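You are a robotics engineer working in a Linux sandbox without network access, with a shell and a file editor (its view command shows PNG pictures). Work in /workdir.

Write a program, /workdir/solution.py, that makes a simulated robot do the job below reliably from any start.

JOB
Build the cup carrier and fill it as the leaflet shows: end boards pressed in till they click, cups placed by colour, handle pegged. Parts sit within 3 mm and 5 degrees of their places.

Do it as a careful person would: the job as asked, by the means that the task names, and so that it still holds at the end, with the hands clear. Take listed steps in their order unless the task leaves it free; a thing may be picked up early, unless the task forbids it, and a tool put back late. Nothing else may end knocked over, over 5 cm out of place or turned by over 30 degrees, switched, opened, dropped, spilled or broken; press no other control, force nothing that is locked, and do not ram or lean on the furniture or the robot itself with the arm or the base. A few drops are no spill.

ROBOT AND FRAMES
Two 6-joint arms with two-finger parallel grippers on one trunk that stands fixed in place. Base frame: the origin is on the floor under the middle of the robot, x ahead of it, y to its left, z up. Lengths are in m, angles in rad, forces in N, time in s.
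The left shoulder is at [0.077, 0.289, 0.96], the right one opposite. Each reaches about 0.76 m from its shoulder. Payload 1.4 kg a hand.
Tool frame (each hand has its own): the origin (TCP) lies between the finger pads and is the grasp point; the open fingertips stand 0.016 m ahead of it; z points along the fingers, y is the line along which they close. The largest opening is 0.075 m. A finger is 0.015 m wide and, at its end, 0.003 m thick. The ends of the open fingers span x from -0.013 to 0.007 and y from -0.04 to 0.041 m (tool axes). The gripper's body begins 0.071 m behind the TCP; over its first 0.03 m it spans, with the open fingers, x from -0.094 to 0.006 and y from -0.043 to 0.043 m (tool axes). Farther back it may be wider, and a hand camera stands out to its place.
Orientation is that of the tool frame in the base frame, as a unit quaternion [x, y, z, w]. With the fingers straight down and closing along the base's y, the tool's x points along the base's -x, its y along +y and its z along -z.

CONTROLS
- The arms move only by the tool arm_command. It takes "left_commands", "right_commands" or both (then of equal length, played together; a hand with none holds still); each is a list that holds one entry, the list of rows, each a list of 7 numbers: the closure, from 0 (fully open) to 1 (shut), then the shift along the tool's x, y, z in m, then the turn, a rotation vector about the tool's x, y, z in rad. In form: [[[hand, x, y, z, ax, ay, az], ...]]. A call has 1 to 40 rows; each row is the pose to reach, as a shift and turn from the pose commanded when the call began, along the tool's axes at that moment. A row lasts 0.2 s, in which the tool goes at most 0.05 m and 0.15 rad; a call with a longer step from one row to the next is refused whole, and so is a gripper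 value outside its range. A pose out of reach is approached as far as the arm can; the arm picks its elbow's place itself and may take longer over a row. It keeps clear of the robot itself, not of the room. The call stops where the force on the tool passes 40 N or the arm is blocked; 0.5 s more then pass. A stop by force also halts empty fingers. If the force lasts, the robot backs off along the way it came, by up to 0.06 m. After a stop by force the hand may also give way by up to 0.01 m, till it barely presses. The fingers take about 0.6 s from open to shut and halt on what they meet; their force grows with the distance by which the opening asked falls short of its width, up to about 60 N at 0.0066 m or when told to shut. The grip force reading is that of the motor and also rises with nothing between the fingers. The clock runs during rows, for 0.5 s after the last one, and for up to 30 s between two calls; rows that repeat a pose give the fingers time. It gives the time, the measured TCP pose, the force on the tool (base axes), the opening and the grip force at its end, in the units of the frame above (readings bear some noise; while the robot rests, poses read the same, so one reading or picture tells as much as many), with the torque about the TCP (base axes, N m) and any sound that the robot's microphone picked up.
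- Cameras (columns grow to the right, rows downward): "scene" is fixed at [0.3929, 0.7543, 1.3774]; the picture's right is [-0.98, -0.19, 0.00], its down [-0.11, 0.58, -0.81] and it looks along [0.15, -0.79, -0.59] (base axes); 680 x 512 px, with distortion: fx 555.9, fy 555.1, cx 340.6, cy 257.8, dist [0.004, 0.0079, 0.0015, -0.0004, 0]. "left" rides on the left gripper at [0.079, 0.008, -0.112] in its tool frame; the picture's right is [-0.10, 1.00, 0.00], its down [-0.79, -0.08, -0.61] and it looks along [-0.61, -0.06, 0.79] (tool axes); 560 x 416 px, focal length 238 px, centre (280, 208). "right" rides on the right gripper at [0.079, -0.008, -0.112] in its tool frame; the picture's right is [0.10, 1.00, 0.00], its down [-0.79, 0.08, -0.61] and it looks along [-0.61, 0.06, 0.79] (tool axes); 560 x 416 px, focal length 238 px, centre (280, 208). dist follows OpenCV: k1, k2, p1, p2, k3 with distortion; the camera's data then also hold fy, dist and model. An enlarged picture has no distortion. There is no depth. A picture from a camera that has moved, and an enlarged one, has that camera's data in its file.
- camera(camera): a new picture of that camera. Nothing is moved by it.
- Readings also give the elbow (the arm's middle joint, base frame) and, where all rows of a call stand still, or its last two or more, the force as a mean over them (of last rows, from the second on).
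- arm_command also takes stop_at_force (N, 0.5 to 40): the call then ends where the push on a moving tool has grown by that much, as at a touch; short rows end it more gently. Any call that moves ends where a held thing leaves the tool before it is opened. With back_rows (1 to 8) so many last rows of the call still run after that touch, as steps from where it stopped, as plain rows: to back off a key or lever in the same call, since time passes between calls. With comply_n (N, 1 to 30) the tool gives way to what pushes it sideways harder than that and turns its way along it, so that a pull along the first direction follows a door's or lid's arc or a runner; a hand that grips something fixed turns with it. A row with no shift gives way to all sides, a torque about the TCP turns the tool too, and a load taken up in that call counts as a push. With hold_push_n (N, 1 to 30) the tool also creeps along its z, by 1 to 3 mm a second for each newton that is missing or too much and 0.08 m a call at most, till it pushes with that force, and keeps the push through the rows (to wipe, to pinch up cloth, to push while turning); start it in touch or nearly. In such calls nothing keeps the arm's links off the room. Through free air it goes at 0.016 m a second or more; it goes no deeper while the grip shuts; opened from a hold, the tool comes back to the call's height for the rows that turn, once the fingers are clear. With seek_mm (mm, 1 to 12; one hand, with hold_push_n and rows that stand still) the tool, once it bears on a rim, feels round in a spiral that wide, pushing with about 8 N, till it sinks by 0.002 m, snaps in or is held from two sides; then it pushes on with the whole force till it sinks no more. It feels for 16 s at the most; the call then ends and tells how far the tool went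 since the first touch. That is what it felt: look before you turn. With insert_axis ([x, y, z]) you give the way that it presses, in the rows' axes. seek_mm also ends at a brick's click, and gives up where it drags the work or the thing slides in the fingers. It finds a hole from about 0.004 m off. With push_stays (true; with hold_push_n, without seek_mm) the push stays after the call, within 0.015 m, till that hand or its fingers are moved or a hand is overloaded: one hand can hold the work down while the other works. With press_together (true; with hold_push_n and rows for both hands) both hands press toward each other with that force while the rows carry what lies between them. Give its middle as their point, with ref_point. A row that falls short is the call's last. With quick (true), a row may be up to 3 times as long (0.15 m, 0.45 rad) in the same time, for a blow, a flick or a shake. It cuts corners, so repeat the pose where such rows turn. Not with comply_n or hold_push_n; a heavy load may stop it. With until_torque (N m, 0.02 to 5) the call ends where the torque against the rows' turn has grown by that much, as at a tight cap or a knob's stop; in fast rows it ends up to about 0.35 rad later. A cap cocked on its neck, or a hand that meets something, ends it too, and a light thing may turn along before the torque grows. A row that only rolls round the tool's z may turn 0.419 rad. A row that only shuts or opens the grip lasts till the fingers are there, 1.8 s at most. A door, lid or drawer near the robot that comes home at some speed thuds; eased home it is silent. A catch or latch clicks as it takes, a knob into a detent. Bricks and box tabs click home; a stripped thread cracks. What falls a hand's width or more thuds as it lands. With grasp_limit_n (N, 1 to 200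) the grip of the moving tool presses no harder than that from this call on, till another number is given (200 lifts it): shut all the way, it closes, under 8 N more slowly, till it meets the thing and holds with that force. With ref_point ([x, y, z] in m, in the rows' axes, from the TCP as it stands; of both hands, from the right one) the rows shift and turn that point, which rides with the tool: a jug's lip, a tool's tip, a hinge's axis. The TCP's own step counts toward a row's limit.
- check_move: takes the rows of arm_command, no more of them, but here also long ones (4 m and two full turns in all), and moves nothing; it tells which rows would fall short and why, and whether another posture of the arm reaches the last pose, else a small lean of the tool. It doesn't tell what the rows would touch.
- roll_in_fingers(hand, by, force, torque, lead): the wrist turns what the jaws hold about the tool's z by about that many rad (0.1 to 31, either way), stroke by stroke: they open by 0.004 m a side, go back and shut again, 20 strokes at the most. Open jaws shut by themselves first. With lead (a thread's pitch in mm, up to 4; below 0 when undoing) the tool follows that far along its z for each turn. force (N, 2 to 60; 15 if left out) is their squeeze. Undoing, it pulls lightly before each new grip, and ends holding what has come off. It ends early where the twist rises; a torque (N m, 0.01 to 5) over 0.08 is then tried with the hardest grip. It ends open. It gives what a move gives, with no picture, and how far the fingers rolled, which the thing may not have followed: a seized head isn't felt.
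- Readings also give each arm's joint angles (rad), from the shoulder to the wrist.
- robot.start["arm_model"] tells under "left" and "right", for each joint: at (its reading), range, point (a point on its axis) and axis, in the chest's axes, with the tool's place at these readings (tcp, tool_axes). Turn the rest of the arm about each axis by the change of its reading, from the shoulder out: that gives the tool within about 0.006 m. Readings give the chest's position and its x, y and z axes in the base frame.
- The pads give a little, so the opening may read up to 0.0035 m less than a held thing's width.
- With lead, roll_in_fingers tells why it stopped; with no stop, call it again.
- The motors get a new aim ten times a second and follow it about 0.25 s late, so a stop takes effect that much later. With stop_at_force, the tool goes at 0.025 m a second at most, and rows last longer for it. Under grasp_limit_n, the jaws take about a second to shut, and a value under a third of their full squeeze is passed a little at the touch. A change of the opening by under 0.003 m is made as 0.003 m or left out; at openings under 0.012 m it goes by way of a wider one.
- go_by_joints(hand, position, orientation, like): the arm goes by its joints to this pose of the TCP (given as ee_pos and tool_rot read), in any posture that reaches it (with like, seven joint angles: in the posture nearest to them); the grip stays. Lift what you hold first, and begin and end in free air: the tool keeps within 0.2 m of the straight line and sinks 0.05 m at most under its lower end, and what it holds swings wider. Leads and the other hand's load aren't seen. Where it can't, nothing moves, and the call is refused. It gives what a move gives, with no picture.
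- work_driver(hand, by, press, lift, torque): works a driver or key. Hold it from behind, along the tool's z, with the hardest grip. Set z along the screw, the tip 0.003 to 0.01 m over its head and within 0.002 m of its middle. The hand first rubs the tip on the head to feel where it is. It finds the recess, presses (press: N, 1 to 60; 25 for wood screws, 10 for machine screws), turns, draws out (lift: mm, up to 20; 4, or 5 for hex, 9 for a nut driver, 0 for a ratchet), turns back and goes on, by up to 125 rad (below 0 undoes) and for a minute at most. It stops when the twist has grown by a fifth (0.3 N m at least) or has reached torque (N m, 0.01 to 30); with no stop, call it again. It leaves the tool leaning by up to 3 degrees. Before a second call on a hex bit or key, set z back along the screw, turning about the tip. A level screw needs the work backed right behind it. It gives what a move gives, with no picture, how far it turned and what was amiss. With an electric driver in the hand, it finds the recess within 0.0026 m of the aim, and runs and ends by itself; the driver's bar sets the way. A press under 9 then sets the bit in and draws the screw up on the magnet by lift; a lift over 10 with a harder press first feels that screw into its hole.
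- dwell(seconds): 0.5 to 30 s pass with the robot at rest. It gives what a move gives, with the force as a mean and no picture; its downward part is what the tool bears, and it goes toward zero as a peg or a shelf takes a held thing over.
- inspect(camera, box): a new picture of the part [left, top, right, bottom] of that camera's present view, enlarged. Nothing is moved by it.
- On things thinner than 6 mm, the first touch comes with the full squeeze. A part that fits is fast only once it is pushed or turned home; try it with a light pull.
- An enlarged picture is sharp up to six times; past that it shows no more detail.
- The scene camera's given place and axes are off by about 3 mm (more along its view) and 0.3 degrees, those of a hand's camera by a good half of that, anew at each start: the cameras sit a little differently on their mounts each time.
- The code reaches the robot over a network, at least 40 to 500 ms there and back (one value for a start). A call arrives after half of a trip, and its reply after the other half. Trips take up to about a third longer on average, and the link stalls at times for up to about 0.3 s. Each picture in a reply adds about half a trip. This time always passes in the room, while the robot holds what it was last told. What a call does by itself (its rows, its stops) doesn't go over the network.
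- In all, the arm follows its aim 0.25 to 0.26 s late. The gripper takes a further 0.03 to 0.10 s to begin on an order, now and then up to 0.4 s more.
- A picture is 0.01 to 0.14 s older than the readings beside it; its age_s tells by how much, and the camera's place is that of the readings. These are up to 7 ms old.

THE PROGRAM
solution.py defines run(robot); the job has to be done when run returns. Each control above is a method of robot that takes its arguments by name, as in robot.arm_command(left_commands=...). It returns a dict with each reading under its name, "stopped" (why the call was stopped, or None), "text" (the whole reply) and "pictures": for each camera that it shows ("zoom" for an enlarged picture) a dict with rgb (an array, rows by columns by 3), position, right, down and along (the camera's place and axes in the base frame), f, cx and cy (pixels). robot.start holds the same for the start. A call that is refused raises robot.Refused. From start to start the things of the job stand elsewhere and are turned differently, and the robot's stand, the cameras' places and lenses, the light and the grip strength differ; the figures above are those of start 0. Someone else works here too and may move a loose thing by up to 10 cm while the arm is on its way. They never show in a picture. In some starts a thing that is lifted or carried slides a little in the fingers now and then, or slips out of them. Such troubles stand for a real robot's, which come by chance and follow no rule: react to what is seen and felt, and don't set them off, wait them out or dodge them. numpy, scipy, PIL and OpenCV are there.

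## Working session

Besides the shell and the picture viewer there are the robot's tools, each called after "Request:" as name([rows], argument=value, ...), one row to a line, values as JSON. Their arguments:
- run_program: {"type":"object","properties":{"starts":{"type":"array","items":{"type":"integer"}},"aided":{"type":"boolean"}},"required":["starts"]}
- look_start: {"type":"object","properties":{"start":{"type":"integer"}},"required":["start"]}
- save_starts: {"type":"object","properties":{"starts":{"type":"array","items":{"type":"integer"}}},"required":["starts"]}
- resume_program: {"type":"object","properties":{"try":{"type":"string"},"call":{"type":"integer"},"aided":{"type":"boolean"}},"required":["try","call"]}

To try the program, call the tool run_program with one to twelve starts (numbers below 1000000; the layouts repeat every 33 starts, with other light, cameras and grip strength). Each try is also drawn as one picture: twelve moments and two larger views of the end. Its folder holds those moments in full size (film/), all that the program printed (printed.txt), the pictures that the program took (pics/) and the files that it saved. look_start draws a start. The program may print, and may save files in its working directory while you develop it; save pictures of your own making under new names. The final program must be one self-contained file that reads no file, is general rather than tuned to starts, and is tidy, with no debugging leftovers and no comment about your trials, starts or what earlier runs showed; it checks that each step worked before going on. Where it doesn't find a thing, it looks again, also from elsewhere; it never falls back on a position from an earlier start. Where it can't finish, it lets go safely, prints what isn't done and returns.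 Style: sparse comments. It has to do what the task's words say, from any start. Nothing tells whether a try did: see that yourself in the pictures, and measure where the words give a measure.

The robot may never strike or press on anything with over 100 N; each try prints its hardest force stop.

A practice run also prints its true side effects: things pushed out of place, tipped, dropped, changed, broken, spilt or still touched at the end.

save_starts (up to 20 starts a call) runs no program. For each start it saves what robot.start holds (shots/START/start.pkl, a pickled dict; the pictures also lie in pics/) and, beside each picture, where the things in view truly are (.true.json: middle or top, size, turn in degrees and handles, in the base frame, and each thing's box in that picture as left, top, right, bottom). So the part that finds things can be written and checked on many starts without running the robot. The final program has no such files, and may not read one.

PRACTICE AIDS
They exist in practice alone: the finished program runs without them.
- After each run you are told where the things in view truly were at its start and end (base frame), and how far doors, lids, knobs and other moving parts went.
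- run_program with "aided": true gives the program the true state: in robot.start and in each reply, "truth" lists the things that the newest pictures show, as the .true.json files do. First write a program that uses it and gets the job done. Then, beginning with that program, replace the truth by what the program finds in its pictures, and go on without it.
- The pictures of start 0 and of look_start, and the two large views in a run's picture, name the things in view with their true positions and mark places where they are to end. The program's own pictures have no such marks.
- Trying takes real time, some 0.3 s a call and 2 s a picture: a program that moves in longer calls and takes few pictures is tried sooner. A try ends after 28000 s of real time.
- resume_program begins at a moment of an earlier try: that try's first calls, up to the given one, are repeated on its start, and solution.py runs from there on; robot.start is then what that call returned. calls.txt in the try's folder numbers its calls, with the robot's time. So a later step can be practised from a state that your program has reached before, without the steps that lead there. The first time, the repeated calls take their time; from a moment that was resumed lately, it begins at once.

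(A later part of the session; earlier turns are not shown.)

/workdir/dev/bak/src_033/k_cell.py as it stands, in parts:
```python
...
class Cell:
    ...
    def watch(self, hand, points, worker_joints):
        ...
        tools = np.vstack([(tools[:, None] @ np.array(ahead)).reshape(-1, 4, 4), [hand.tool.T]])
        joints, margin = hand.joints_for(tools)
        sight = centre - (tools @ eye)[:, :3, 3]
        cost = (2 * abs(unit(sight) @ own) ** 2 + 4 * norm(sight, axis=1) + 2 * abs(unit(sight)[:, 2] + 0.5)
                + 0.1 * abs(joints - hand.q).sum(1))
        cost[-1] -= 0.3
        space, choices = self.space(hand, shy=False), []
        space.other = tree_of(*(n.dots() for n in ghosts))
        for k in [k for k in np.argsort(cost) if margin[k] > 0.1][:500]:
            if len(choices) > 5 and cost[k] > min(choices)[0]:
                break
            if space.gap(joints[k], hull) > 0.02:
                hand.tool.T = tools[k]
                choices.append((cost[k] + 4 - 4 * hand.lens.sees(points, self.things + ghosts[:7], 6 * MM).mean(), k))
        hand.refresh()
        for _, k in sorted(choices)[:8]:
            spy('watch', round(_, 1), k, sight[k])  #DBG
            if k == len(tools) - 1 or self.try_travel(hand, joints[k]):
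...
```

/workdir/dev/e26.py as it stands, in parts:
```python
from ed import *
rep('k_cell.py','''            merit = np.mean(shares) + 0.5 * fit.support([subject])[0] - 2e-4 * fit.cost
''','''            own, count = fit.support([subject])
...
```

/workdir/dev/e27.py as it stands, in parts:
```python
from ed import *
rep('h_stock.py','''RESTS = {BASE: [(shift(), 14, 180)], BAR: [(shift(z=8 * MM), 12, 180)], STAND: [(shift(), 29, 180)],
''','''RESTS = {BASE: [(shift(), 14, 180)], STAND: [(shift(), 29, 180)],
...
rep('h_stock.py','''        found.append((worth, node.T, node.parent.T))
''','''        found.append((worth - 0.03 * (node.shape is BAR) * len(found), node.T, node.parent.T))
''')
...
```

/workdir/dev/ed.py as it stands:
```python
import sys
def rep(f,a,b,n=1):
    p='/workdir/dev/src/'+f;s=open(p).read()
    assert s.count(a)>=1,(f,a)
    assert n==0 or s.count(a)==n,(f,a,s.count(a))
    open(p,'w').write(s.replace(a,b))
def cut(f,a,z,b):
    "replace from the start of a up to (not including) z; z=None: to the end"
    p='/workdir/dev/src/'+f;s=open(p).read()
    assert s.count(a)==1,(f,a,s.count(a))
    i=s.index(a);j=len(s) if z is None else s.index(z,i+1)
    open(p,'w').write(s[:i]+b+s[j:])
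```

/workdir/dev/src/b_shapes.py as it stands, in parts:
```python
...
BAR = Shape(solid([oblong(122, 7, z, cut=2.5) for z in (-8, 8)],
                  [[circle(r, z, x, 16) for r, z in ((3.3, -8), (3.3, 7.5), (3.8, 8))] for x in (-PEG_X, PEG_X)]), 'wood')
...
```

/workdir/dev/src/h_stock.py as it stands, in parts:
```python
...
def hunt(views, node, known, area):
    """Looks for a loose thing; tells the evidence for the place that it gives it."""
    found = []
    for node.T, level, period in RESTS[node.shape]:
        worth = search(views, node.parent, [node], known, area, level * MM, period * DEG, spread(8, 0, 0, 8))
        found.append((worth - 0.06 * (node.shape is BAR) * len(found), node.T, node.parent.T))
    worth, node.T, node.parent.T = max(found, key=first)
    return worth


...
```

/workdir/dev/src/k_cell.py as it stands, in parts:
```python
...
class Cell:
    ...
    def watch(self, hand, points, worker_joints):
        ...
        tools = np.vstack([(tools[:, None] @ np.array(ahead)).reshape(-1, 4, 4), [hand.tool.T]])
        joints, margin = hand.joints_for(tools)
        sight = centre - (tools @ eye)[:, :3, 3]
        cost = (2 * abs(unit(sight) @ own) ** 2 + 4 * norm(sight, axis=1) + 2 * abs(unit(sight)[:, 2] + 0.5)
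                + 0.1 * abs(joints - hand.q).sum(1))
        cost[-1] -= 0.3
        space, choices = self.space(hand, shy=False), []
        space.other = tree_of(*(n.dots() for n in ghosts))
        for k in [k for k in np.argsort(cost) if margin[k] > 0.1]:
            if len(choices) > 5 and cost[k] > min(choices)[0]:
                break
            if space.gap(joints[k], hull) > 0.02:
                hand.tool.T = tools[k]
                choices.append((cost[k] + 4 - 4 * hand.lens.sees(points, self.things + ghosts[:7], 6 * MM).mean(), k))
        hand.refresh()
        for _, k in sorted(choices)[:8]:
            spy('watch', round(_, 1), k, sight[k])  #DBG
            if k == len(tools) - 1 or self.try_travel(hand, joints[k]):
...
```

```bash
cd /workdir/dev; grep -n "0.03 \* (node.shape is BAR)\|\[:500\]" src/*.py; cat > e28.py <<'E'
from ed import *
rep('h_stock.py','0.03 * (node.shape is BAR)','0.06 * (node.shape is BAR)')
rep('k_cell.py','''        for k in [k for k in np.argsort(cost) if margin[k] > 0.1][:500]:
''','''        for k in [k for k in np.argsort(cost) if margin[k] > 0.1]:
''')
E
python e28.py
(OMP_NUM_THREADS=1 timeout 500 python off2.py "[0,21]" > /tmp/a.txt 2>&1 & OMP_NUM_THREADS=1 timeout 500 python off2.py "[14,5]" > /tmp/b.txt 2>&1; wait); cat /tmp/a.txt /tmp/b.txt | cut -c1-420; cp -r src bak/src_035; python build.py; cat build.py
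```

```text
src/h_stock.py:32:        found.append((worth - 0.03 * (node.shape is BAR) * len(found), node.T, node.parent.T))
src/k_cell.py:189:        for k in [k for k in np.argsort(cost) if margin[k] > 0.1][:500]:
 0 [0.55,0.00,2] RAKEr Ll4 [0.44,-0.02,107] Ll4 Ll5 Xl5 ~Xl5 Xl4 El3 El4 cr3 cr4 cr6 cr2 cr4 ~cr2 cl6 ~Br5 Bl5 pr7 ~pr5 pr7 (104s)
21 [0.55,0.01,165] Ll5 [0.52,0.00,135] Ll4 Ll4 [0.54,0.04,105] [0.44,0.02,90] RAKEl Xl5 ~Xl5 Xl4 El3 El2 cr3 cr4 cr2 cr3 cr9 ~cr3 cr5 RAKEr ~Bl5 Br8 ~pr7 pr6 ~pr7 pr7 (126s)
14 [0.36,0.03,135] Ll3 Ll3 Ll3 Xl5 ~Xl4 Xl4 El3 El2 [0.40,0.04,30] cr3 cr4 cl6 cr5 cr2 cr4 [0.46,0.10,45] ~Br3 Bl6 pr5 ~pr2 pr6 (123s)
 5 [0.54,0.09,87] Ll3 [0.40,0.06,87] Ll3 Ll3 Xl5 ~Xl5 Xl3 El3 El1 cr3 cr4 cr5 cr2 cr8 cr3 Br6 pr4 ~pr7 pr7 (87s)
2889 lines
import glob,sys
src=[open(f).read().strip('\n') for f in sorted(glob.glob('/workdir/dev/src/*.py'))]
text='\n\n\n'.join(src)+'\n'
if 'final' in sys.argv:
    text=''.join(l for l in text.splitlines(True) if '#DBG' not in l)
else:
    r=[a for a in sys.argv[1:] if a.endswith('.pkl')]
    text+=f'\nRESUME={r[0] if r else None!r}\n'+open('/workdir/dev/spy.py').read()+open('/workdir/dev/live.py').read()+''.join(open(a).read() for a in sys.argv[1:] if a.endswith('.py'))
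compile(text,'solution.py','exec')
open('/workdir/solution.py','w').write(text);print(len(text.splitlines()),'lines')
```

Request:
run_program(starts=[88,89,90,91,92,93,94,95,96,97,98,99], aided=true)

```text
start 88: the program ran to its end; ended at 1475 s after 874 calls; force stops 0; side effects: none; picture: runs/035_start88/film.png
truly, at the start (base frame, m): carrier base middle [0.44, 0.031, 0.737], turned -74.0 degrees; long slat middle [0.451, 0.301, 0.761], turned 13.0 degrees; long slat middle [0.459, 0.266, 0.761], turned 13.0 degrees; long slat middle [0.467, 0.231, 0.761], turned 13.0 degrees; cross slat middle [0.435, 0.371, 0.757], turned -77.0 degrees; cross slat middle [0.443, 0.336, 0.757], turned -77.0 degrees; tall tea cup middle [0.396, -0.233, 0.766], turned 111.0 degrees; tall tea cup middle [0.482, -0.24, 0.766], turned -21.0 degrees; tall tea cup middle [0.367, -0.346, 0.766], turned 45.0 degrees; tall tea cup middle [0.582, -0.207, 0.766], turned -29.0 degrees; tall tea cup middle [0.501, -0.143, 0.766], turned 2.0 degrees; tall tea cup middle [0.691, -0.256, 0.766], turned 115.0 degrees; handle bar middle [0.64, 0.063, 0.738], turned -96.0 degrees; handle peg middle [0.434, -0.425, 0.737], turned 62.0 degrees; handle peg middle [0.552, -0.383, 0.737], turned 178.0 degrees; end board middle [0.418, 0.441, 0.805], turned -77.0 degrees
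truly, at the end (base frame, m): carrier base middle [0.425, 0.015, 0.737], turned -102.0 degrees; long slat middle [0.365, 0.028, 0.761], turned -102.0 degrees; long slat middle [0.425, 0.015, 0.761], turned -102.0 degrees; long slat middle [0.486, 0.002, 0.761], turned -102.0 degrees; cross slat middle [0.419, -0.015, 0.765], turned -102.0 degrees; cross slat middle [0.432, 0.046, 0.765], turned -102.0 degrees; tall tea cup middle [0.443, -0.05, 0.78], turned 158.0 degrees; tall tea cup middle [0.408, 0.084, 0.78], turned 39.0 degrees; tall tea cup middle [0.396, 0.022, 0.78], turned 109.0 degrees; tall tea cup middle [0.457, 0.009, 0.78], turned -11.0 degrees; tall tea cup middle [0.381, -0.038, 0.78], turned 174.0 degrees; tall tea cup middle [0.469, 0.069, 0.78], turned -167.0 degrees; handle bar middle [0.425, 0.016, 0.857], turned -102.0 degrees; handle peg middle [0.402, -0.088, 0.866], turned 166.0 degrees; handle peg middle [0.448, 0.12, 0.866], turned -46.0 degrees; end board middle [0.445, 0.106, 0.806], turned -103.0 degrees
the carrier is built, filled and pegged

start 89: the program ran to its end; ended at 2318 s after 1330 calls; force stops 0; side effects: none; picture: runs/035_start89/film.png
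truly, at the start (base frame, m): carrier base middle [0.476, 0.038, 0.737], turned -2.0 degrees; long slat middle [0.459, 0.317, 0.761], turned 5.0 degrees; long slat middle [0.462, 0.281, 0.761], turned 5.0 degrees; long slat middle [0.465, 0.245, 0.761], turned 5.0 degrees; cross slat middle [0.453, 0.389, 0.757], turned -85.0 degrees; cross slat middle [0.456, 0.353, 0.757], turned -85.0 degrees; tall tea cup middle [0.343, -0.149, 0.766], turned 138.0 degrees; tall tea cup middle [0.458, -0.24, 0.766], turned 8.0 degrees; tall tea cup middle [0.35, -0.23, 0.766], turned 92.0 degrees; tall tea cup middle [0.543, -0.182, 0.766], turned -129.0 degrees; tall tea cup middle [0.449, -0.147, 0.766], turned 91.0 degrees; tall tea cup middle [0.607, -0.309, 0.766], turned 172.0 degrees; handle bar middle [0.624, -0.057, 0.738], turned 88.0 degrees; handle peg middle [0.328, -0.433, 0.737], turned 101.0 degrees; handle peg middle [0.579, -0.422, 0.737], turned 81.0 degrees; end board middle [0.447, 0.461, 0.805], turned -85.0 degrees
truly, at the end (base frame, m): carrier base middle [0.443, 0.076, 0.737], turned -123.0 degrees; long slat middle [0.495, 0.042, 0.761], turned -123.0 degrees; long slat middle [0.391, 0.11, 0.761], turned -124.0 degrees; long slat middle [0.443, 0.076, 0.761], turned -123.0 degrees; cross slat middle [0.46, 0.102, 0.765], turned -124.0 degrees; cross slat middle [0.426, 0.05, 0.765], turned -123.0 degrees; tall tea cup middle [0.453, 0.145, 0.78], turned -136.0 degrees; tall tea cup middle [0.434, 0.007, 0.78], turned 50.0 degrees; tall tea cup middle [0.417, 0.092, 0.78], turned 178.0 degrees; tall tea cup middle [0.468, 0.059, 0.78], turned -74.0 degrees; tall tea cup middle [0.383, 0.041, 0.78], turned 160.0 degrees; tall tea cup middle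 [0.503, 0.109, 0.78], turned -81.0 degrees; handle bar middle [0.444, 0.077, 0.857], turned 57.0 degrees; handle peg middle [0.385, -0.013, 0.866], turned 157.0 degrees; handle peg middle [0.503, 0.167, 0.866], turned 157.0 degrees; end board middle [0.392, -0.002, 0.806], turned -123.0 degrees
the cross slat slipped out of the left hand
the carrier is built, filled and pegged

start 90: the program ran to its end; ended at 2176 s after 1020 calls; force stops 0; side effects: none; picture: runs/035_start90/film.png
truly, at the start (base frame, m): carrier base middle [0.547, 0.041, 0.737], turned 105.0 degrees; long slat middle [0.446, 0.297, 0.761], turned 17.0 degrees; long slat middle [0.457, 0.262, 0.761], turned 17.0 degrees; long slat middle [0.467, 0.228, 0.761], turned 17.0 degrees; cross slat middle [0.425, 0.366, 0.757], turned -73.0 degrees; cross slat middle [0.436, 0.331, 0.757], turned -73.0 degrees; tall tea cup middle [0.348, -0.139, 0.766], turned 178.0 degrees; tall tea cup middle [0.463, -0.325, 0.766], turned 41.0 degrees; tall tea cup middle [0.366, -0.334, 0.766], turned -26.0 degrees; tall tea cup middle [0.557, -0.181, 0.766], turned -84.0 degrees; tall tea cup middle [0.424, -0.229, 0.766], turned -82.0 degrees; tall tea cup middle [0.636, -0.175, 0.766], turned 11.0 degrees; handle bar middle [0.692, -0.188, 0.738], turned -88.0 degrees; handle peg middle [0.383, -0.482, 0.737], turned 141.0 degrees; handle peg middle [0.586, -0.404, 0.761], turned -126.0 degrees; end board middle [0.404, 0.435, 0.805], turned -73.0 degrees
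truly, at the end (base frame, m): carrier base middle [0.415, 0.018, 0.737], turned 77.0 degrees; long slat middle [0.355, 0.033, 0.761], turned -103.0 degrees; long slat middle [0.415, 0.018, 0.761], turned -103.0 degrees; long slat middle [0.476, 0.004, 0.761], turned -103.0 degrees; cross slat middle [0.408, -0.012, 0.765], turned -103.0 degrees; cross slat middle [0.422, 0.048, 0.765], turned -103.0 degrees; tall tea cup middle [0.432, -0.049, 0.78], turned -75.0 degrees; tall tea cup middle [0.401, 0.087, 0.78], turned 86.0 degrees; tall tea cup middle [0.387, 0.025, 0.78], turned 35.0 degrees; tall tea cup middle [0.445, 0.01, 0.78], turned -68.0 degrees; tall tea cup middle [0.372, -0.034, 0.78], turned -21.0 degrees; tall tea cup middle [0.46, 0.072, 0.78], turned 103.0 degrees; handle bar middle [0.415, 0.018, 0.857], turned -104.0 degrees; handle peg middle [0.389, -0.086, 0.866], turned 166.0 degrees; handle peg middle [0.44, 0.121, 0.866], turned -43.0 degrees; end board middle [0.437, 0.109, 0.806], turned -104.0 degrees
the peg is not where it was
the peg was missed
the peg slid in the fingers
the peg had to be put aside
the carrier is built, filled and pegged

start 91: the program ran to its end; ended at 1703 s after 916 calls; force stops 0; side effects: none; picture: runs/035_start91/film.png
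truly, at the start (base frame, m): carrier base middle [0.48, 0.007, 0.737], turned 3.0 degrees; long slat middle [0.46, 0.287, 0.761], turned -21.0 degrees; long slat middle [0.447, 0.254, 0.761], turned -21.0 degrees; long slat middle [0.434, 0.22, 0.761], turned -21.0 degrees; cross slat middle [0.485, 0.355, 0.757], turned -111.0 degrees; cross slat middle [0.473, 0.321, 0.757], turned -111.0 degrees; tall tea cup middle [0.308, -0.144, 0.766], turned -65.0 degrees; tall tea cup middle [0.449, -0.279, 0.766], turned -175.0 degrees; tall tea cup middle [0.358, -0.271, 0.766], turned 109.0 degrees; tall tea cup middle [0.57, -0.152, 0.766], turned 0.0 degrees; tall tea cup middle [0.411, -0.144, 0.766], turned -34.0 degrees; tall tea cup middle [0.541, -0.218, 0.766], turned 6.0 degrees; handle bar middle [0.634, -0.19, 0.738], turned 88.0 degrees; handle peg middle [0.392, -0.469, 0.737], turned 65.0 degrees; handle peg middle [0.568, -0.38, 0.737], turned 177.0 degrees; end board middle [0.511, 0.422, 0.805], turned -111.0 degrees
truly, at the end (base frame, m): carrier base middle [0.399, 0.034, 0.737], turned -116.0 degrees; long slat middle [0.399, 0.034, 0.761], turned -116.0 degrees; long slat middle [0.343, 0.061, 0.761], turned -116.0 degrees; long slat middle [0.454, 0.007, 0.761], turned -116.0 degrees; cross slat middle [0.385, 0.007, 0.765], turned -116.0 degrees; cross slat middle [0.412, 0.063, 0.765], turned -116.0 degrees; tall tea cup middle [0.399, 0.103, 0.78], turned -134.0 degrees; tall tea cup middle [0.4, -0.034, 0.78], turned -125.0 degrees; tall tea cup middle [0.372, 0.048, 0.78], turned 142.0 degrees; tall tea cup middle [0.428, 0.021, 0.78], turned 5.0 degrees; tall tea cup middle [0.344, -0.007, 0.78], turned 119.0 degrees; tall tea cup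 middle [0.454, 0.077, 0.78], turned 68.0 degrees; handle bar middle [0.399, 0.034, 0.857], turned 64.0 degrees; handle peg middle [0.352, -0.061, 0.866], turned 155.0 degrees; handle peg middle [0.446, 0.131, 0.866], turned 161.0 degrees; end board middle [0.44, 0.118, 0.806], turned 64.0 degrees
the blue cup is not where it was
the carrier is built, filled and pegged

start 92: the program ran to its end; ended at 1586 s after 933 calls; force stops 0; side effects: none; picture: runs/035_start92/film.png
truly, at the start (base frame, m): carrier base middle [0.469, -0.042, 0.737], turned 152.0 degrees; long slat middle [0.553, 0.232, 0.761], turned 16.0 degrees; long slat middle [0.563, 0.197, 0.761], turned 16.0 degrees; long slat middle [0.572, 0.163, 0.761], turned 16.0 degrees; cross slat middle [0.533, 0.301, 0.757], turned -74.0 degrees; cross slat middle [0.543, 0.266, 0.757], turned -74.0 degrees; tall tea cup middle [0.395, -0.247, 0.766], turned -171.0 degrees; tall tea cup middle [0.489, -0.292, 0.766], turned -3.0 degrees; tall tea cup middle [0.371, -0.326, 0.766], turned 6.0 degrees; tall tea cup middle [0.582, -0.219, 0.766], turned 44.0 degrees; tall tea cup middle [0.477, -0.216, 0.766], turned -149.0 degrees; tall tea cup middle [0.572, -0.38, 0.766], turned -140.0 degrees; handle bar middle [0.653, -0.338, 0.738], turned 88.0 degrees; handle peg middle [0.469, -0.424, 0.737], turned 108.0 degrees; handle peg middle [0.573, -0.312, 0.737], turned -85.0 degrees; end board middle [0.513, 0.37, 0.805], turned -74.0 degrees
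truly, at the end (base frame, m): carrier base middle [0.417, -0.017, 0.737], turned 92.0 degrees; long slat middle [0.478, -0.015, 0.761], turned -88.0 degrees; long slat middle [0.355, -0.02, 0.761], turned -88.0 degrees; long slat middle [0.416, -0.018, 0.761], turned -88.0 degrees; cross slat middle [0.418, -0.048, 0.765], turned -88.0 degrees; cross slat middle [0.415, 0.014, 0.765], turned -88.0 degrees; tall tea cup middle [0.45, -0.077, 0.78], turned -140.0 degrees; tall tea cup middle [0.383, 0.044, 0.78], turned 62.0 degrees; tall tea cup middle [0.387, -0.019, 0.78], turned 82.0 degrees; tall tea cup middle [0.449, -0.016, 0.78], turned 91.0 degrees; tall tea cup middle [0.388, -0.08, 0.78], turned -115.0 degrees; tall tea cup middle [0.445, 0.046, 0.78], turned -21.0 degrees; handle bar middle [0.416, -0.017, 0.857], turned -88.0 degrees; handle peg middle [0.413, 0.09, 0.866], turned -114.0 degrees; handle peg middle [0.42, -0.123, 0.866], turned -170.0 degrees; end board middle [0.413, 0.076, 0.806], turned -88.0 degrees
the peg slipped out of the right hand
the carrier is built, filled and pegged

start 93: the program ran to its end; ended at 1487 s after 833 calls; force stops 0; side effects: none; picture: runs/035_start93/film.png
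truly, at the start (base frame, m): carrier base middle [0.542, 0.004, 0.737], turned 13.0 degrees; long slat middle [0.542, 0.259, 0.761], turned 30.0 degrees; long slat middle [0.56, 0.228, 0.761], turned 30.0 degrees; long slat middle [0.578, 0.197, 0.761], turned 30.0 degrees; cross slat middle [0.506, 0.321, 0.757], turned -60.0 degrees; cross slat middle [0.524, 0.29, 0.757], turned -60.0 degrees; tall tea cup middle [0.38, -0.149, 0.766], turned -3.0 degrees; tall tea cup middle [0.483, -0.349, 0.766], turned 21.0 degrees; tall tea cup middle [0.368, -0.396, 0.766], turned -178.0 degrees; tall tea cup middle [0.567, -0.161, 0.766], turned 30.0 degrees; tall tea cup middle [0.362, -0.237, 0.766], turned 36.0 degrees; tall tea cup middle [0.557, -0.308, 0.766], turned 93.0 degrees; handle bar middle [0.738, -0.389, 0.738], turned -151.0 degrees; handle peg middle [0.454, -0.435, 0.761], turned 0.0 degrees; handle peg middle [0.562, -0.481, 0.737], turned -165.0 degrees; end board middle [0.469, 0.383, 0.805], turned -60.0 degrees
truly, at the end (base frame, m): carrier base middle [0.447, 0.003, 0.737], turned -120.0 degrees; long slat middle [0.5, -0.028, 0.761], turned -120.0 degrees; long slat middle [0.393, 0.035, 0.761], turned -120.0 degrees; long slat middle [0.447, 0.003, 0.761], turned -120.0 degrees; cross slat middle [0.431, -0.023, 0.765], turned -120.0 degrees; cross slat middle [0.462, 0.03, 0.765], turned -120.0 degrees; tall tea cup middle [0.444, -0.066, 0.78], turned 103.0 degrees; tall tea cup middle [0.452, 0.073, 0.78], turned 50.0 degrees; tall tea cup middle [0.421, 0.02, 0.78], turned -115.0 degrees; tall tea cup middle [0.475, -0.012, 0.78], turned 29.0 degrees; tall tea cup middle [0.389, -0.033, 0.78], turned 111.0 degrees; tall tea cup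 middle [0.503, 0.041, 0.78], turned -179.0 degrees; handle bar middle [0.447, 0.005, 0.857], turned -120.0 degrees; handle peg middle [0.393, -0.087, 0.866], turned 74.0 degrees; handle peg middle [0.501, 0.097, 0.866], turned -133.0 degrees; end board middle [0.494, 0.084, 0.806], turned -121.0 degrees
the white cup slipped out of the right hand
the carrier is built, filled and pegged

start 94: the program ran to its end; ended at 1692 s after 870 calls; force stops 0; side effects: none; picture: runs/035_start94/film.png
truly, at the start (base frame, m): carrier base middle [0.396, 0.052, 0.737], turned -171.0 degrees; long slat middle [0.306, 0.287, 0.761], turned -18.0 degrees; long slat middle [0.295, 0.253, 0.761], turned -18.0 degrees; long slat middle [0.284, 0.219, 0.761], turned -18.0 degrees; cross slat middle [0.329, 0.356, 0.757], turned -108.0 degrees; cross slat middle [0.317, 0.322, 0.757], turned -108.0 degrees; tall tea cup middle [0.245, -0.209, 0.766], turned 155.0 degrees; tall tea cup middle [0.313, -0.296, 0.766], turned -16.0 degrees; tall tea cup middle [0.217, -0.331, 0.766], turned 60.0 degrees; tall tea cup middle [0.469, -0.235, 0.766], turned 28.0 degrees; tall tea cup middle [0.353, -0.221, 0.766], turned -18.0 degrees; tall tea cup middle [0.522, -0.332, 0.766], turned -60.0 degrees; handle bar middle [0.349, -0.104, 0.738], turned -169.0 degrees; handle peg middle [0.331, -0.471, 0.737], turned 72.0 degrees; handle peg middle [0.449, -0.332, 0.737], turned -27.0 degrees; end board middle [0.351, 0.424, 0.805], turned -108.0 degrees
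truly, at the end (base frame, m): carrier base middle [0.441, 0.077, 0.737], turned -83.0 degrees; long slat middle [0.503, 0.084, 0.761], turned 97.0 degrees; long slat middle [0.442, 0.077, 0.761], turned 97.0 degrees; long slat middle [0.38, 0.069, 0.761], turned 97.0 degrees; cross slat middle [0.445, 0.046, 0.765], turned -83.0 degrees; cross slat middle [0.437, 0.108, 0.765], turned -83.0 degrees; tall tea cup middle [0.404, 0.134, 0.78], turned -63.0 degrees; tall tea cup middle [0.479, 0.02, 0.78], turned 51.0 degrees; tall tea cup middle [0.41, 0.074, 0.78], turned -141.0 degrees; tall tea cup middle [0.471, 0.082, 0.78], turned 140.0 degrees; tall tea cup middle [0.419, 0.011, 0.78], turned 65.0 degrees; tall tea cup middle [0.464, 0.142, 0.78], turned 71.0 degrees; handle bar middle [0.441, 0.076, 0.857], turned 97.0 degrees; handle peg middle [0.454, -0.03, 0.866], turned -173.0 degrees; handle peg middle [0.428, 0.182, 0.866], turned 23.0 degrees; end board middle [0.453, -0.016, 0.806], turned 97.0 degrees
the carrier is built, filled and pegged

start 95: the program ran to its end; ended at 1509 s after 824 calls; force stops 0; side effects: none; picture: runs/035_start95/film.png
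truly, at the start (base frame, m): carrier base middle [0.536, 0.048, 0.737], turned 150.0 degrees; long slat middle [0.568, 0.296, 0.761], turned 7.0 degrees; long slat middle [0.573, 0.261, 0.761], turned 7.0 degrees; long slat middle [0.577, 0.225, 0.761], turned 7.0 degrees; cross slat middle [0.559, 0.368, 0.757], turned -83.0 degrees; cross slat middle [0.564, 0.332, 0.757], turned -83.0 degrees; tall tea cup middle [0.387, -0.143, 0.766], turned -128.0 degrees; tall tea cup middle [0.486, -0.29, 0.766], turned -4.0 degrees; tall tea cup middle [0.378, -0.347, 0.766], turned 105.0 degrees; tall tea cup middle [0.574, -0.187, 0.766], turned 157.0 degrees; tall tea cup middle [0.479, -0.215, 0.766], turned -147.0 degrees; tall tea cup middle [0.563, -0.327, 0.766], turned -95.0 degrees; handle bar middle [0.64, -0.266, 0.738], turned -88.0 degrees; handle peg middle [0.429, -0.432, 0.761], turned 14.0 degrees; handle peg middle [0.472, -0.357, 0.737], turned -79.0 degrees; end board middle [0.551, 0.439, 0.805], turned -83.0 degrees
truly, at the end (base frame, m): carrier base middle [0.417, 0.026, 0.737], turned 90.0 degrees; long slat middle [0.355, 0.025, 0.761], turned -90.0 degrees; long slat middle [0.479, 0.026, 0.761], turned -90.0 degrees; long slat middle [0.417, 0.026, 0.761], turned -90.0 degrees; cross slat middle [0.416, -0.005, 0.765], turned -90.0 degrees; cross slat middle [0.416, 0.057, 0.765], turned -90.0 degrees; tall tea cup middle [0.447, -0.035, 0.78], turned 8.0 degrees; tall tea cup middle [0.386, 0.089, 0.78], turned 55.0 degrees; tall tea cup middle [0.386, 0.027, 0.78], turned -162.0 degrees; tall tea cup middle [0.449, 0.026, 0.78], turned -173.0 degrees; tall tea cup middle [0.386, -0.035, 0.78], turned -146.0 degrees; tall tea cup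 middle [0.447, 0.089, 0.78], turned 8.0 degrees; handle bar middle [0.417, 0.024, 0.857], turned -90.0 degrees; handle peg middle [0.417, -0.082, 0.866], turned 120.0 degrees; handle peg middle [0.416, 0.131, 0.866], turned -57.0 degrees; end board middle [0.416, 0.119, 0.806], turned -90.0 degrees
the carrier is built, filled and pegged

start 96: the program ran to its end; ended at 1466 s after 808 calls; force stops 0; side effects: none; picture: runs/035_start96/film.png
truly, at the start (base frame, m): carrier base middle [0.486, 0.013, 0.737], turned -13.0 degrees; long slat middle [0.491, 0.253, 0.761], turned -32.0 degrees; long slat middle [0.472, 0.222, 0.761], turned -32.0 degrees; long slat middle [0.453, 0.192, 0.761], turned -32.0 degrees; cross slat middle [0.53, 0.314, 0.757], turned -122.0 degrees; cross slat middle [0.511, 0.283, 0.757], turned -122.0 degrees; tall tea cup middle [0.359, -0.141, 0.766], turned 34.0 degrees; tall tea cup middle [0.485, -0.298, 0.766], turned 173.0 degrees; tall tea cup middle [0.393, -0.229, 0.766], turned 116.0 degrees; tall tea cup middle [0.593, -0.171, 0.766], turned -91.0 degrees; tall tea cup middle [0.484, -0.165, 0.766], turned 8.0 degrees; tall tea cup middle [0.57, -0.292, 0.766], turned 11.0 degrees; handle bar middle [0.691, -0.319, 0.738], turned -74.0 degrees; handle peg middle [0.527, -0.377, 0.737], turned 114.0 degrees; handle peg middle [0.567, -0.384, 0.737], turned 104.0 degrees; end board middle [0.568, 0.375, 0.805], turned -122.0 degrees
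truly, at the end (base frame, m): carrier base middle [0.449, 0.001, 0.737], turned -73.0 degrees; long slat middle [0.449, 0.001, 0.761], turned -73.0 degrees; long slat middle [0.389, -0.017, 0.761], turned -73.0 degrees; long slat middle [0.508, 0.018, 0.761], turned -73.0 degrees; cross slat middle [0.457, -0.029, 0.765], turned -73.0 degrees; cross slat middle [0.439, 0.03, 0.765], turned -73.0 degrees; tall tea cup middle [0.497, -0.048, 0.78], turned 79.0 degrees; tall tea cup middle [0.4, 0.051, 0.78], turned -113.0 degrees; tall tea cup middle [0.419, -0.008, 0.78], turned -169.0 degrees; tall tea cup middle [0.479, 0.01, 0.78], turned -47.0 degrees; tall tea cup middle [0.436, -0.068, 0.78], turned 144.0 degrees; tall tea cup middle [0.461, 0.068, 0.78], turned 40.0 degrees; handle bar middle [0.448, 0.0, 0.857], turned -73.0 degrees; handle peg middle [0.479, -0.102, 0.866], turned 173.0 degrees; end board middle [0.476, -0.088, 0.806], turned 107.0 degrees; end board middle [0.422, 0.09, 0.806], turned 107.0 degrees
giving up: the peg is out of reach
not put in: peg

start 97: the program ran to its end; ended at 1635 s after 873 calls; force stops 1, the hardest at 40 N; side effects: none; picture: runs/035_start97/film.png
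truly, at the start (base frame, m): carrier base middle [0.47, 0.044, 0.737], turned 13.0 degrees; long slat middle [0.526, 0.281, 0.761], turned -6.0 degrees; long slat middle [0.522, 0.246, 0.761], turned -6.0 degrees; long slat middle [0.518, 0.21, 0.761], turned -6.0 degrees; cross slat middle [0.535, 0.353, 0.757], turned -96.0 degrees; cross slat middle [0.531, 0.317, 0.757], turned -96.0 degrees; tall tea cup middle [0.347, -0.148, 0.766], turned 157.0 degrees; tall tea cup middle [0.362, -0.245, 0.766], turned 37.0 degrees; tall tea cup middle [0.333, -0.344, 0.766], turned 66.0 degrees; tall tea cup middle [0.572, -0.147, 0.766], turned 145.0 degrees; tall tea cup middle [0.454, -0.156, 0.766], turned -8.0 degrees; tall tea cup middle [0.505, -0.268, 0.766], turned -153.0 degrees; handle bar middle [0.595, -0.321, 0.738], turned -92.0 degrees; handle peg middle [0.377, -0.472, 0.737], turned 123.0 degrees; handle peg middle [0.452, -0.464, 0.737], turned -113.0 degrees; end board middle [0.543, 0.424, 0.805], turned -96.0 degrees
truly, at the end (base frame, m): carrier base middle [0.387, 0.037, 0.737], turned -76.0 degrees; long slat middle [0.387, 0.037, 0.761], turned -76.0 degrees; long slat middle [0.326, 0.022, 0.761], turned -76.0 degrees; long slat middle [0.447, 0.053, 0.761], turned -76.0 degrees; cross slat middle [0.394, 0.007, 0.765], turned -76.0 degrees; cross slat middle [0.379, 0.067, 0.765], turned -76.0 degrees; tall tea cup middle [0.341, 0.091, 0.78], turned -176.0 degrees; tall tea cup middle [0.432, -0.014, 0.78], turned 110.0 degrees; tall tea cup middle [0.357, 0.031, 0.78], turned 168.0 degrees; tall tea cup middle [0.417, 0.045, 0.78], turned -172.0 degrees; tall tea cup middle [0.401, 0.106, 0.78], turned 13.0 degrees; tall tea cup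 middle [0.373, -0.03, 0.78], turned -51.0 degrees; handle bar middle [0.386, 0.038, 0.857], turned -76.0 degrees; handle peg middle [0.361, 0.142, 0.866], turned -126.0 degrees; handle peg middle [0.411, -0.066, 0.866], turned -167.0 degrees; end board middle [0.364, 0.127, 0.806], turned -76.0 degrees
the cross slat slid in the fingers
the blue cup slipped out of the right hand
the right arm was stopped: stopped in row 1 (right hand): the force on the tool passed its limit at 40 N (the readings are from after the stop); the commanded pose is now the measured one
the carrier is built, filled and pegged

start 98: the program ran to its end; ended at 1387 s after 803 calls; force stops 0; side effects: none; picture: runs/035_start98/film.png
truly, at the start (base frame, m): carrier base middle [0.409, -0.034, 0.737], turned -74.0 degrees; long slat middle [0.514, 0.269, 0.761], turned 30.0 degrees; long slat middle [0.532, 0.238, 0.761], turned 30.0 degrees; long slat middle [0.55, 0.207, 0.761], turned 30.0 degrees; cross slat middle [0.478, 0.332, 0.757], turned -60.0 degrees; cross slat middle [0.496, 0.3, 0.757], turned -60.0 degrees; tall tea cup middle [0.338, -0.224, 0.766], turned -144.0 degrees; tall tea cup middle [0.438, -0.288, 0.766], turned -73.0 degrees; tall tea cup middle [0.335, -0.329, 0.766], turned 133.0 degrees; tall tea cup middle [0.519, -0.238, 0.766], turned 54.0 degrees; tall tea cup middle [0.422, -0.218, 0.766], turned 2.0 degrees; tall tea cup middle [0.539, -0.332, 0.766], turned -46.0 degrees; handle bar middle [0.596, -0.134, 0.738], turned 95.0 degrees; handle peg middle [0.394, -0.42, 0.761], turned 127.0 degrees; handle peg middle [0.472, -0.345, 0.737], turned -81.0 degrees; end board middle [0.442, 0.394, 0.805], turned -60.0 degrees
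truly, at the end (base frame, m): carrier base middle [0.408, -0.032, 0.737], turned -74.0 degrees; long slat middle [0.348, -0.049, 0.761], turned -74.0 degrees; long slat middle [0.468, -0.015, 0.761], turned -74.0 degrees; long slat middle [0.408, -0.032, 0.761], turned -74.0 degrees; cross slat middle [0.417, -0.062, 0.765], turned -74.0 degrees; cross slat middle [0.4, -0.002, 0.765], turned -74.0 degrees; tall tea cup middle [0.455, -0.082, 0.78], turned -53.0 degrees; tall tea cup middle [0.361, 0.02, 0.78], turned -72.0 degrees; tall tea cup middle [0.378, -0.04, 0.78], turned -136.0 degrees; tall tea cup middle [0.438, -0.023, 0.78], turned 100.0 degrees; tall tea cup middle [0.396, -0.101, 0.78], turned 15.0 degrees; tall tea cup middle [0.422, 0.037, 0.78], turned 77.0 degrees; handle bar middle [0.407, -0.032, 0.857], turned 106.0 degrees; handle peg middle [0.436, -0.135, 0.866], turned -110.0 degrees; handle peg middle [0.378, 0.071, 0.866], turned 146.0 degrees; end board middle [0.434, -0.122, 0.806], turned -74.0 degrees
the blue cup is not where it was
the carrier is built, filled and pegged

start 99: the program ran to its end; ended at 1806 s after 870 calls; force stops 0; side effects: none; picture: runs/035_start99/film.png
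truly, at the start (base frame, m): carrier base middle [0.545, 0.001, 0.737], turned 2.0 degrees; long slat middle [0.549, 0.226, 0.761], turned 28.0 degrees; long slat middle [0.565, 0.194, 0.761], turned 28.0 degrees; long slat middle [0.582, 0.162, 0.761], turned 28.0 degrees; cross slat middle [0.515, 0.29, 0.757], turned -62.0 degrees; cross slat middle [0.532, 0.258, 0.757], turned -62.0 degrees; tall tea cup middle [0.396, -0.245, 0.766], turned -97.0 degrees; tall tea cup middle [0.543, -0.332, 0.766], turned 21.0 degrees; tall tea cup middle [0.428, -0.321, 0.766], turned 84.0 degrees; tall tea cup middle [0.518, -0.185, 0.766], turned -84.0 degrees; tall tea cup middle [0.609, -0.191, 0.766], turned -4.0 degrees; tall tea cup middle [0.589, -0.418, 0.766], turned -80.0 degrees; handle bar middle [0.653, -0.356, 0.738], turned -84.0 degrees; handle peg middle [0.379, -0.417, 0.737], turned 164.0 degrees; handle peg middle [0.496, -0.498, 0.737], turned -126.0 degrees; end board middle [0.482, 0.354, 0.805], turned -62.0 degrees
truly, at the end (base frame, m): carrier base middle [0.414, 0.004, 0.737], turned -87.0 degrees; long slat middle [0.475, 0.008, 0.761], turned -86.0 degrees; long slat middle [0.352, 0.001, 0.761], turned -86.0 degrees; long slat middle [0.413, 0.005, 0.761], turned -86.0 degrees; cross slat middle [0.415, -0.026, 0.765], turned -87.0 degrees; cross slat middle [0.411, 0.035, 0.765], turned -87.0 degrees; tall tea cup middle [0.378, 0.065, 0.78], turned -20.0 degrees; tall tea cup middle [0.448, -0.054, 0.78], turned 100.0 degrees; tall tea cup middle [0.445, 0.007, 0.78], turned 151.0 degrees; tall tea cup middle [0.383, 0.004, 0.78], turned -21.0 degrees; tall tea cup middle [0.387, -0.059, 0.78], turned -72.0 degrees; tall tea cup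 middle [0.44, 0.068, 0.78], turned 32.0 degrees; handle bar middle [0.414, 0.005, 0.857], turned 93.0 degrees; handle peg middle [0.42, -0.102, 0.866], turned -177.0 degrees; handle peg middle [0.408, 0.111, 0.866], turned -46.0 degrees; end board middle [0.408, 0.097, 0.806], turned -87.0 degrees
the long slat does not go in
the white cup is not where it was
the carrier is built, filled and pegged
```

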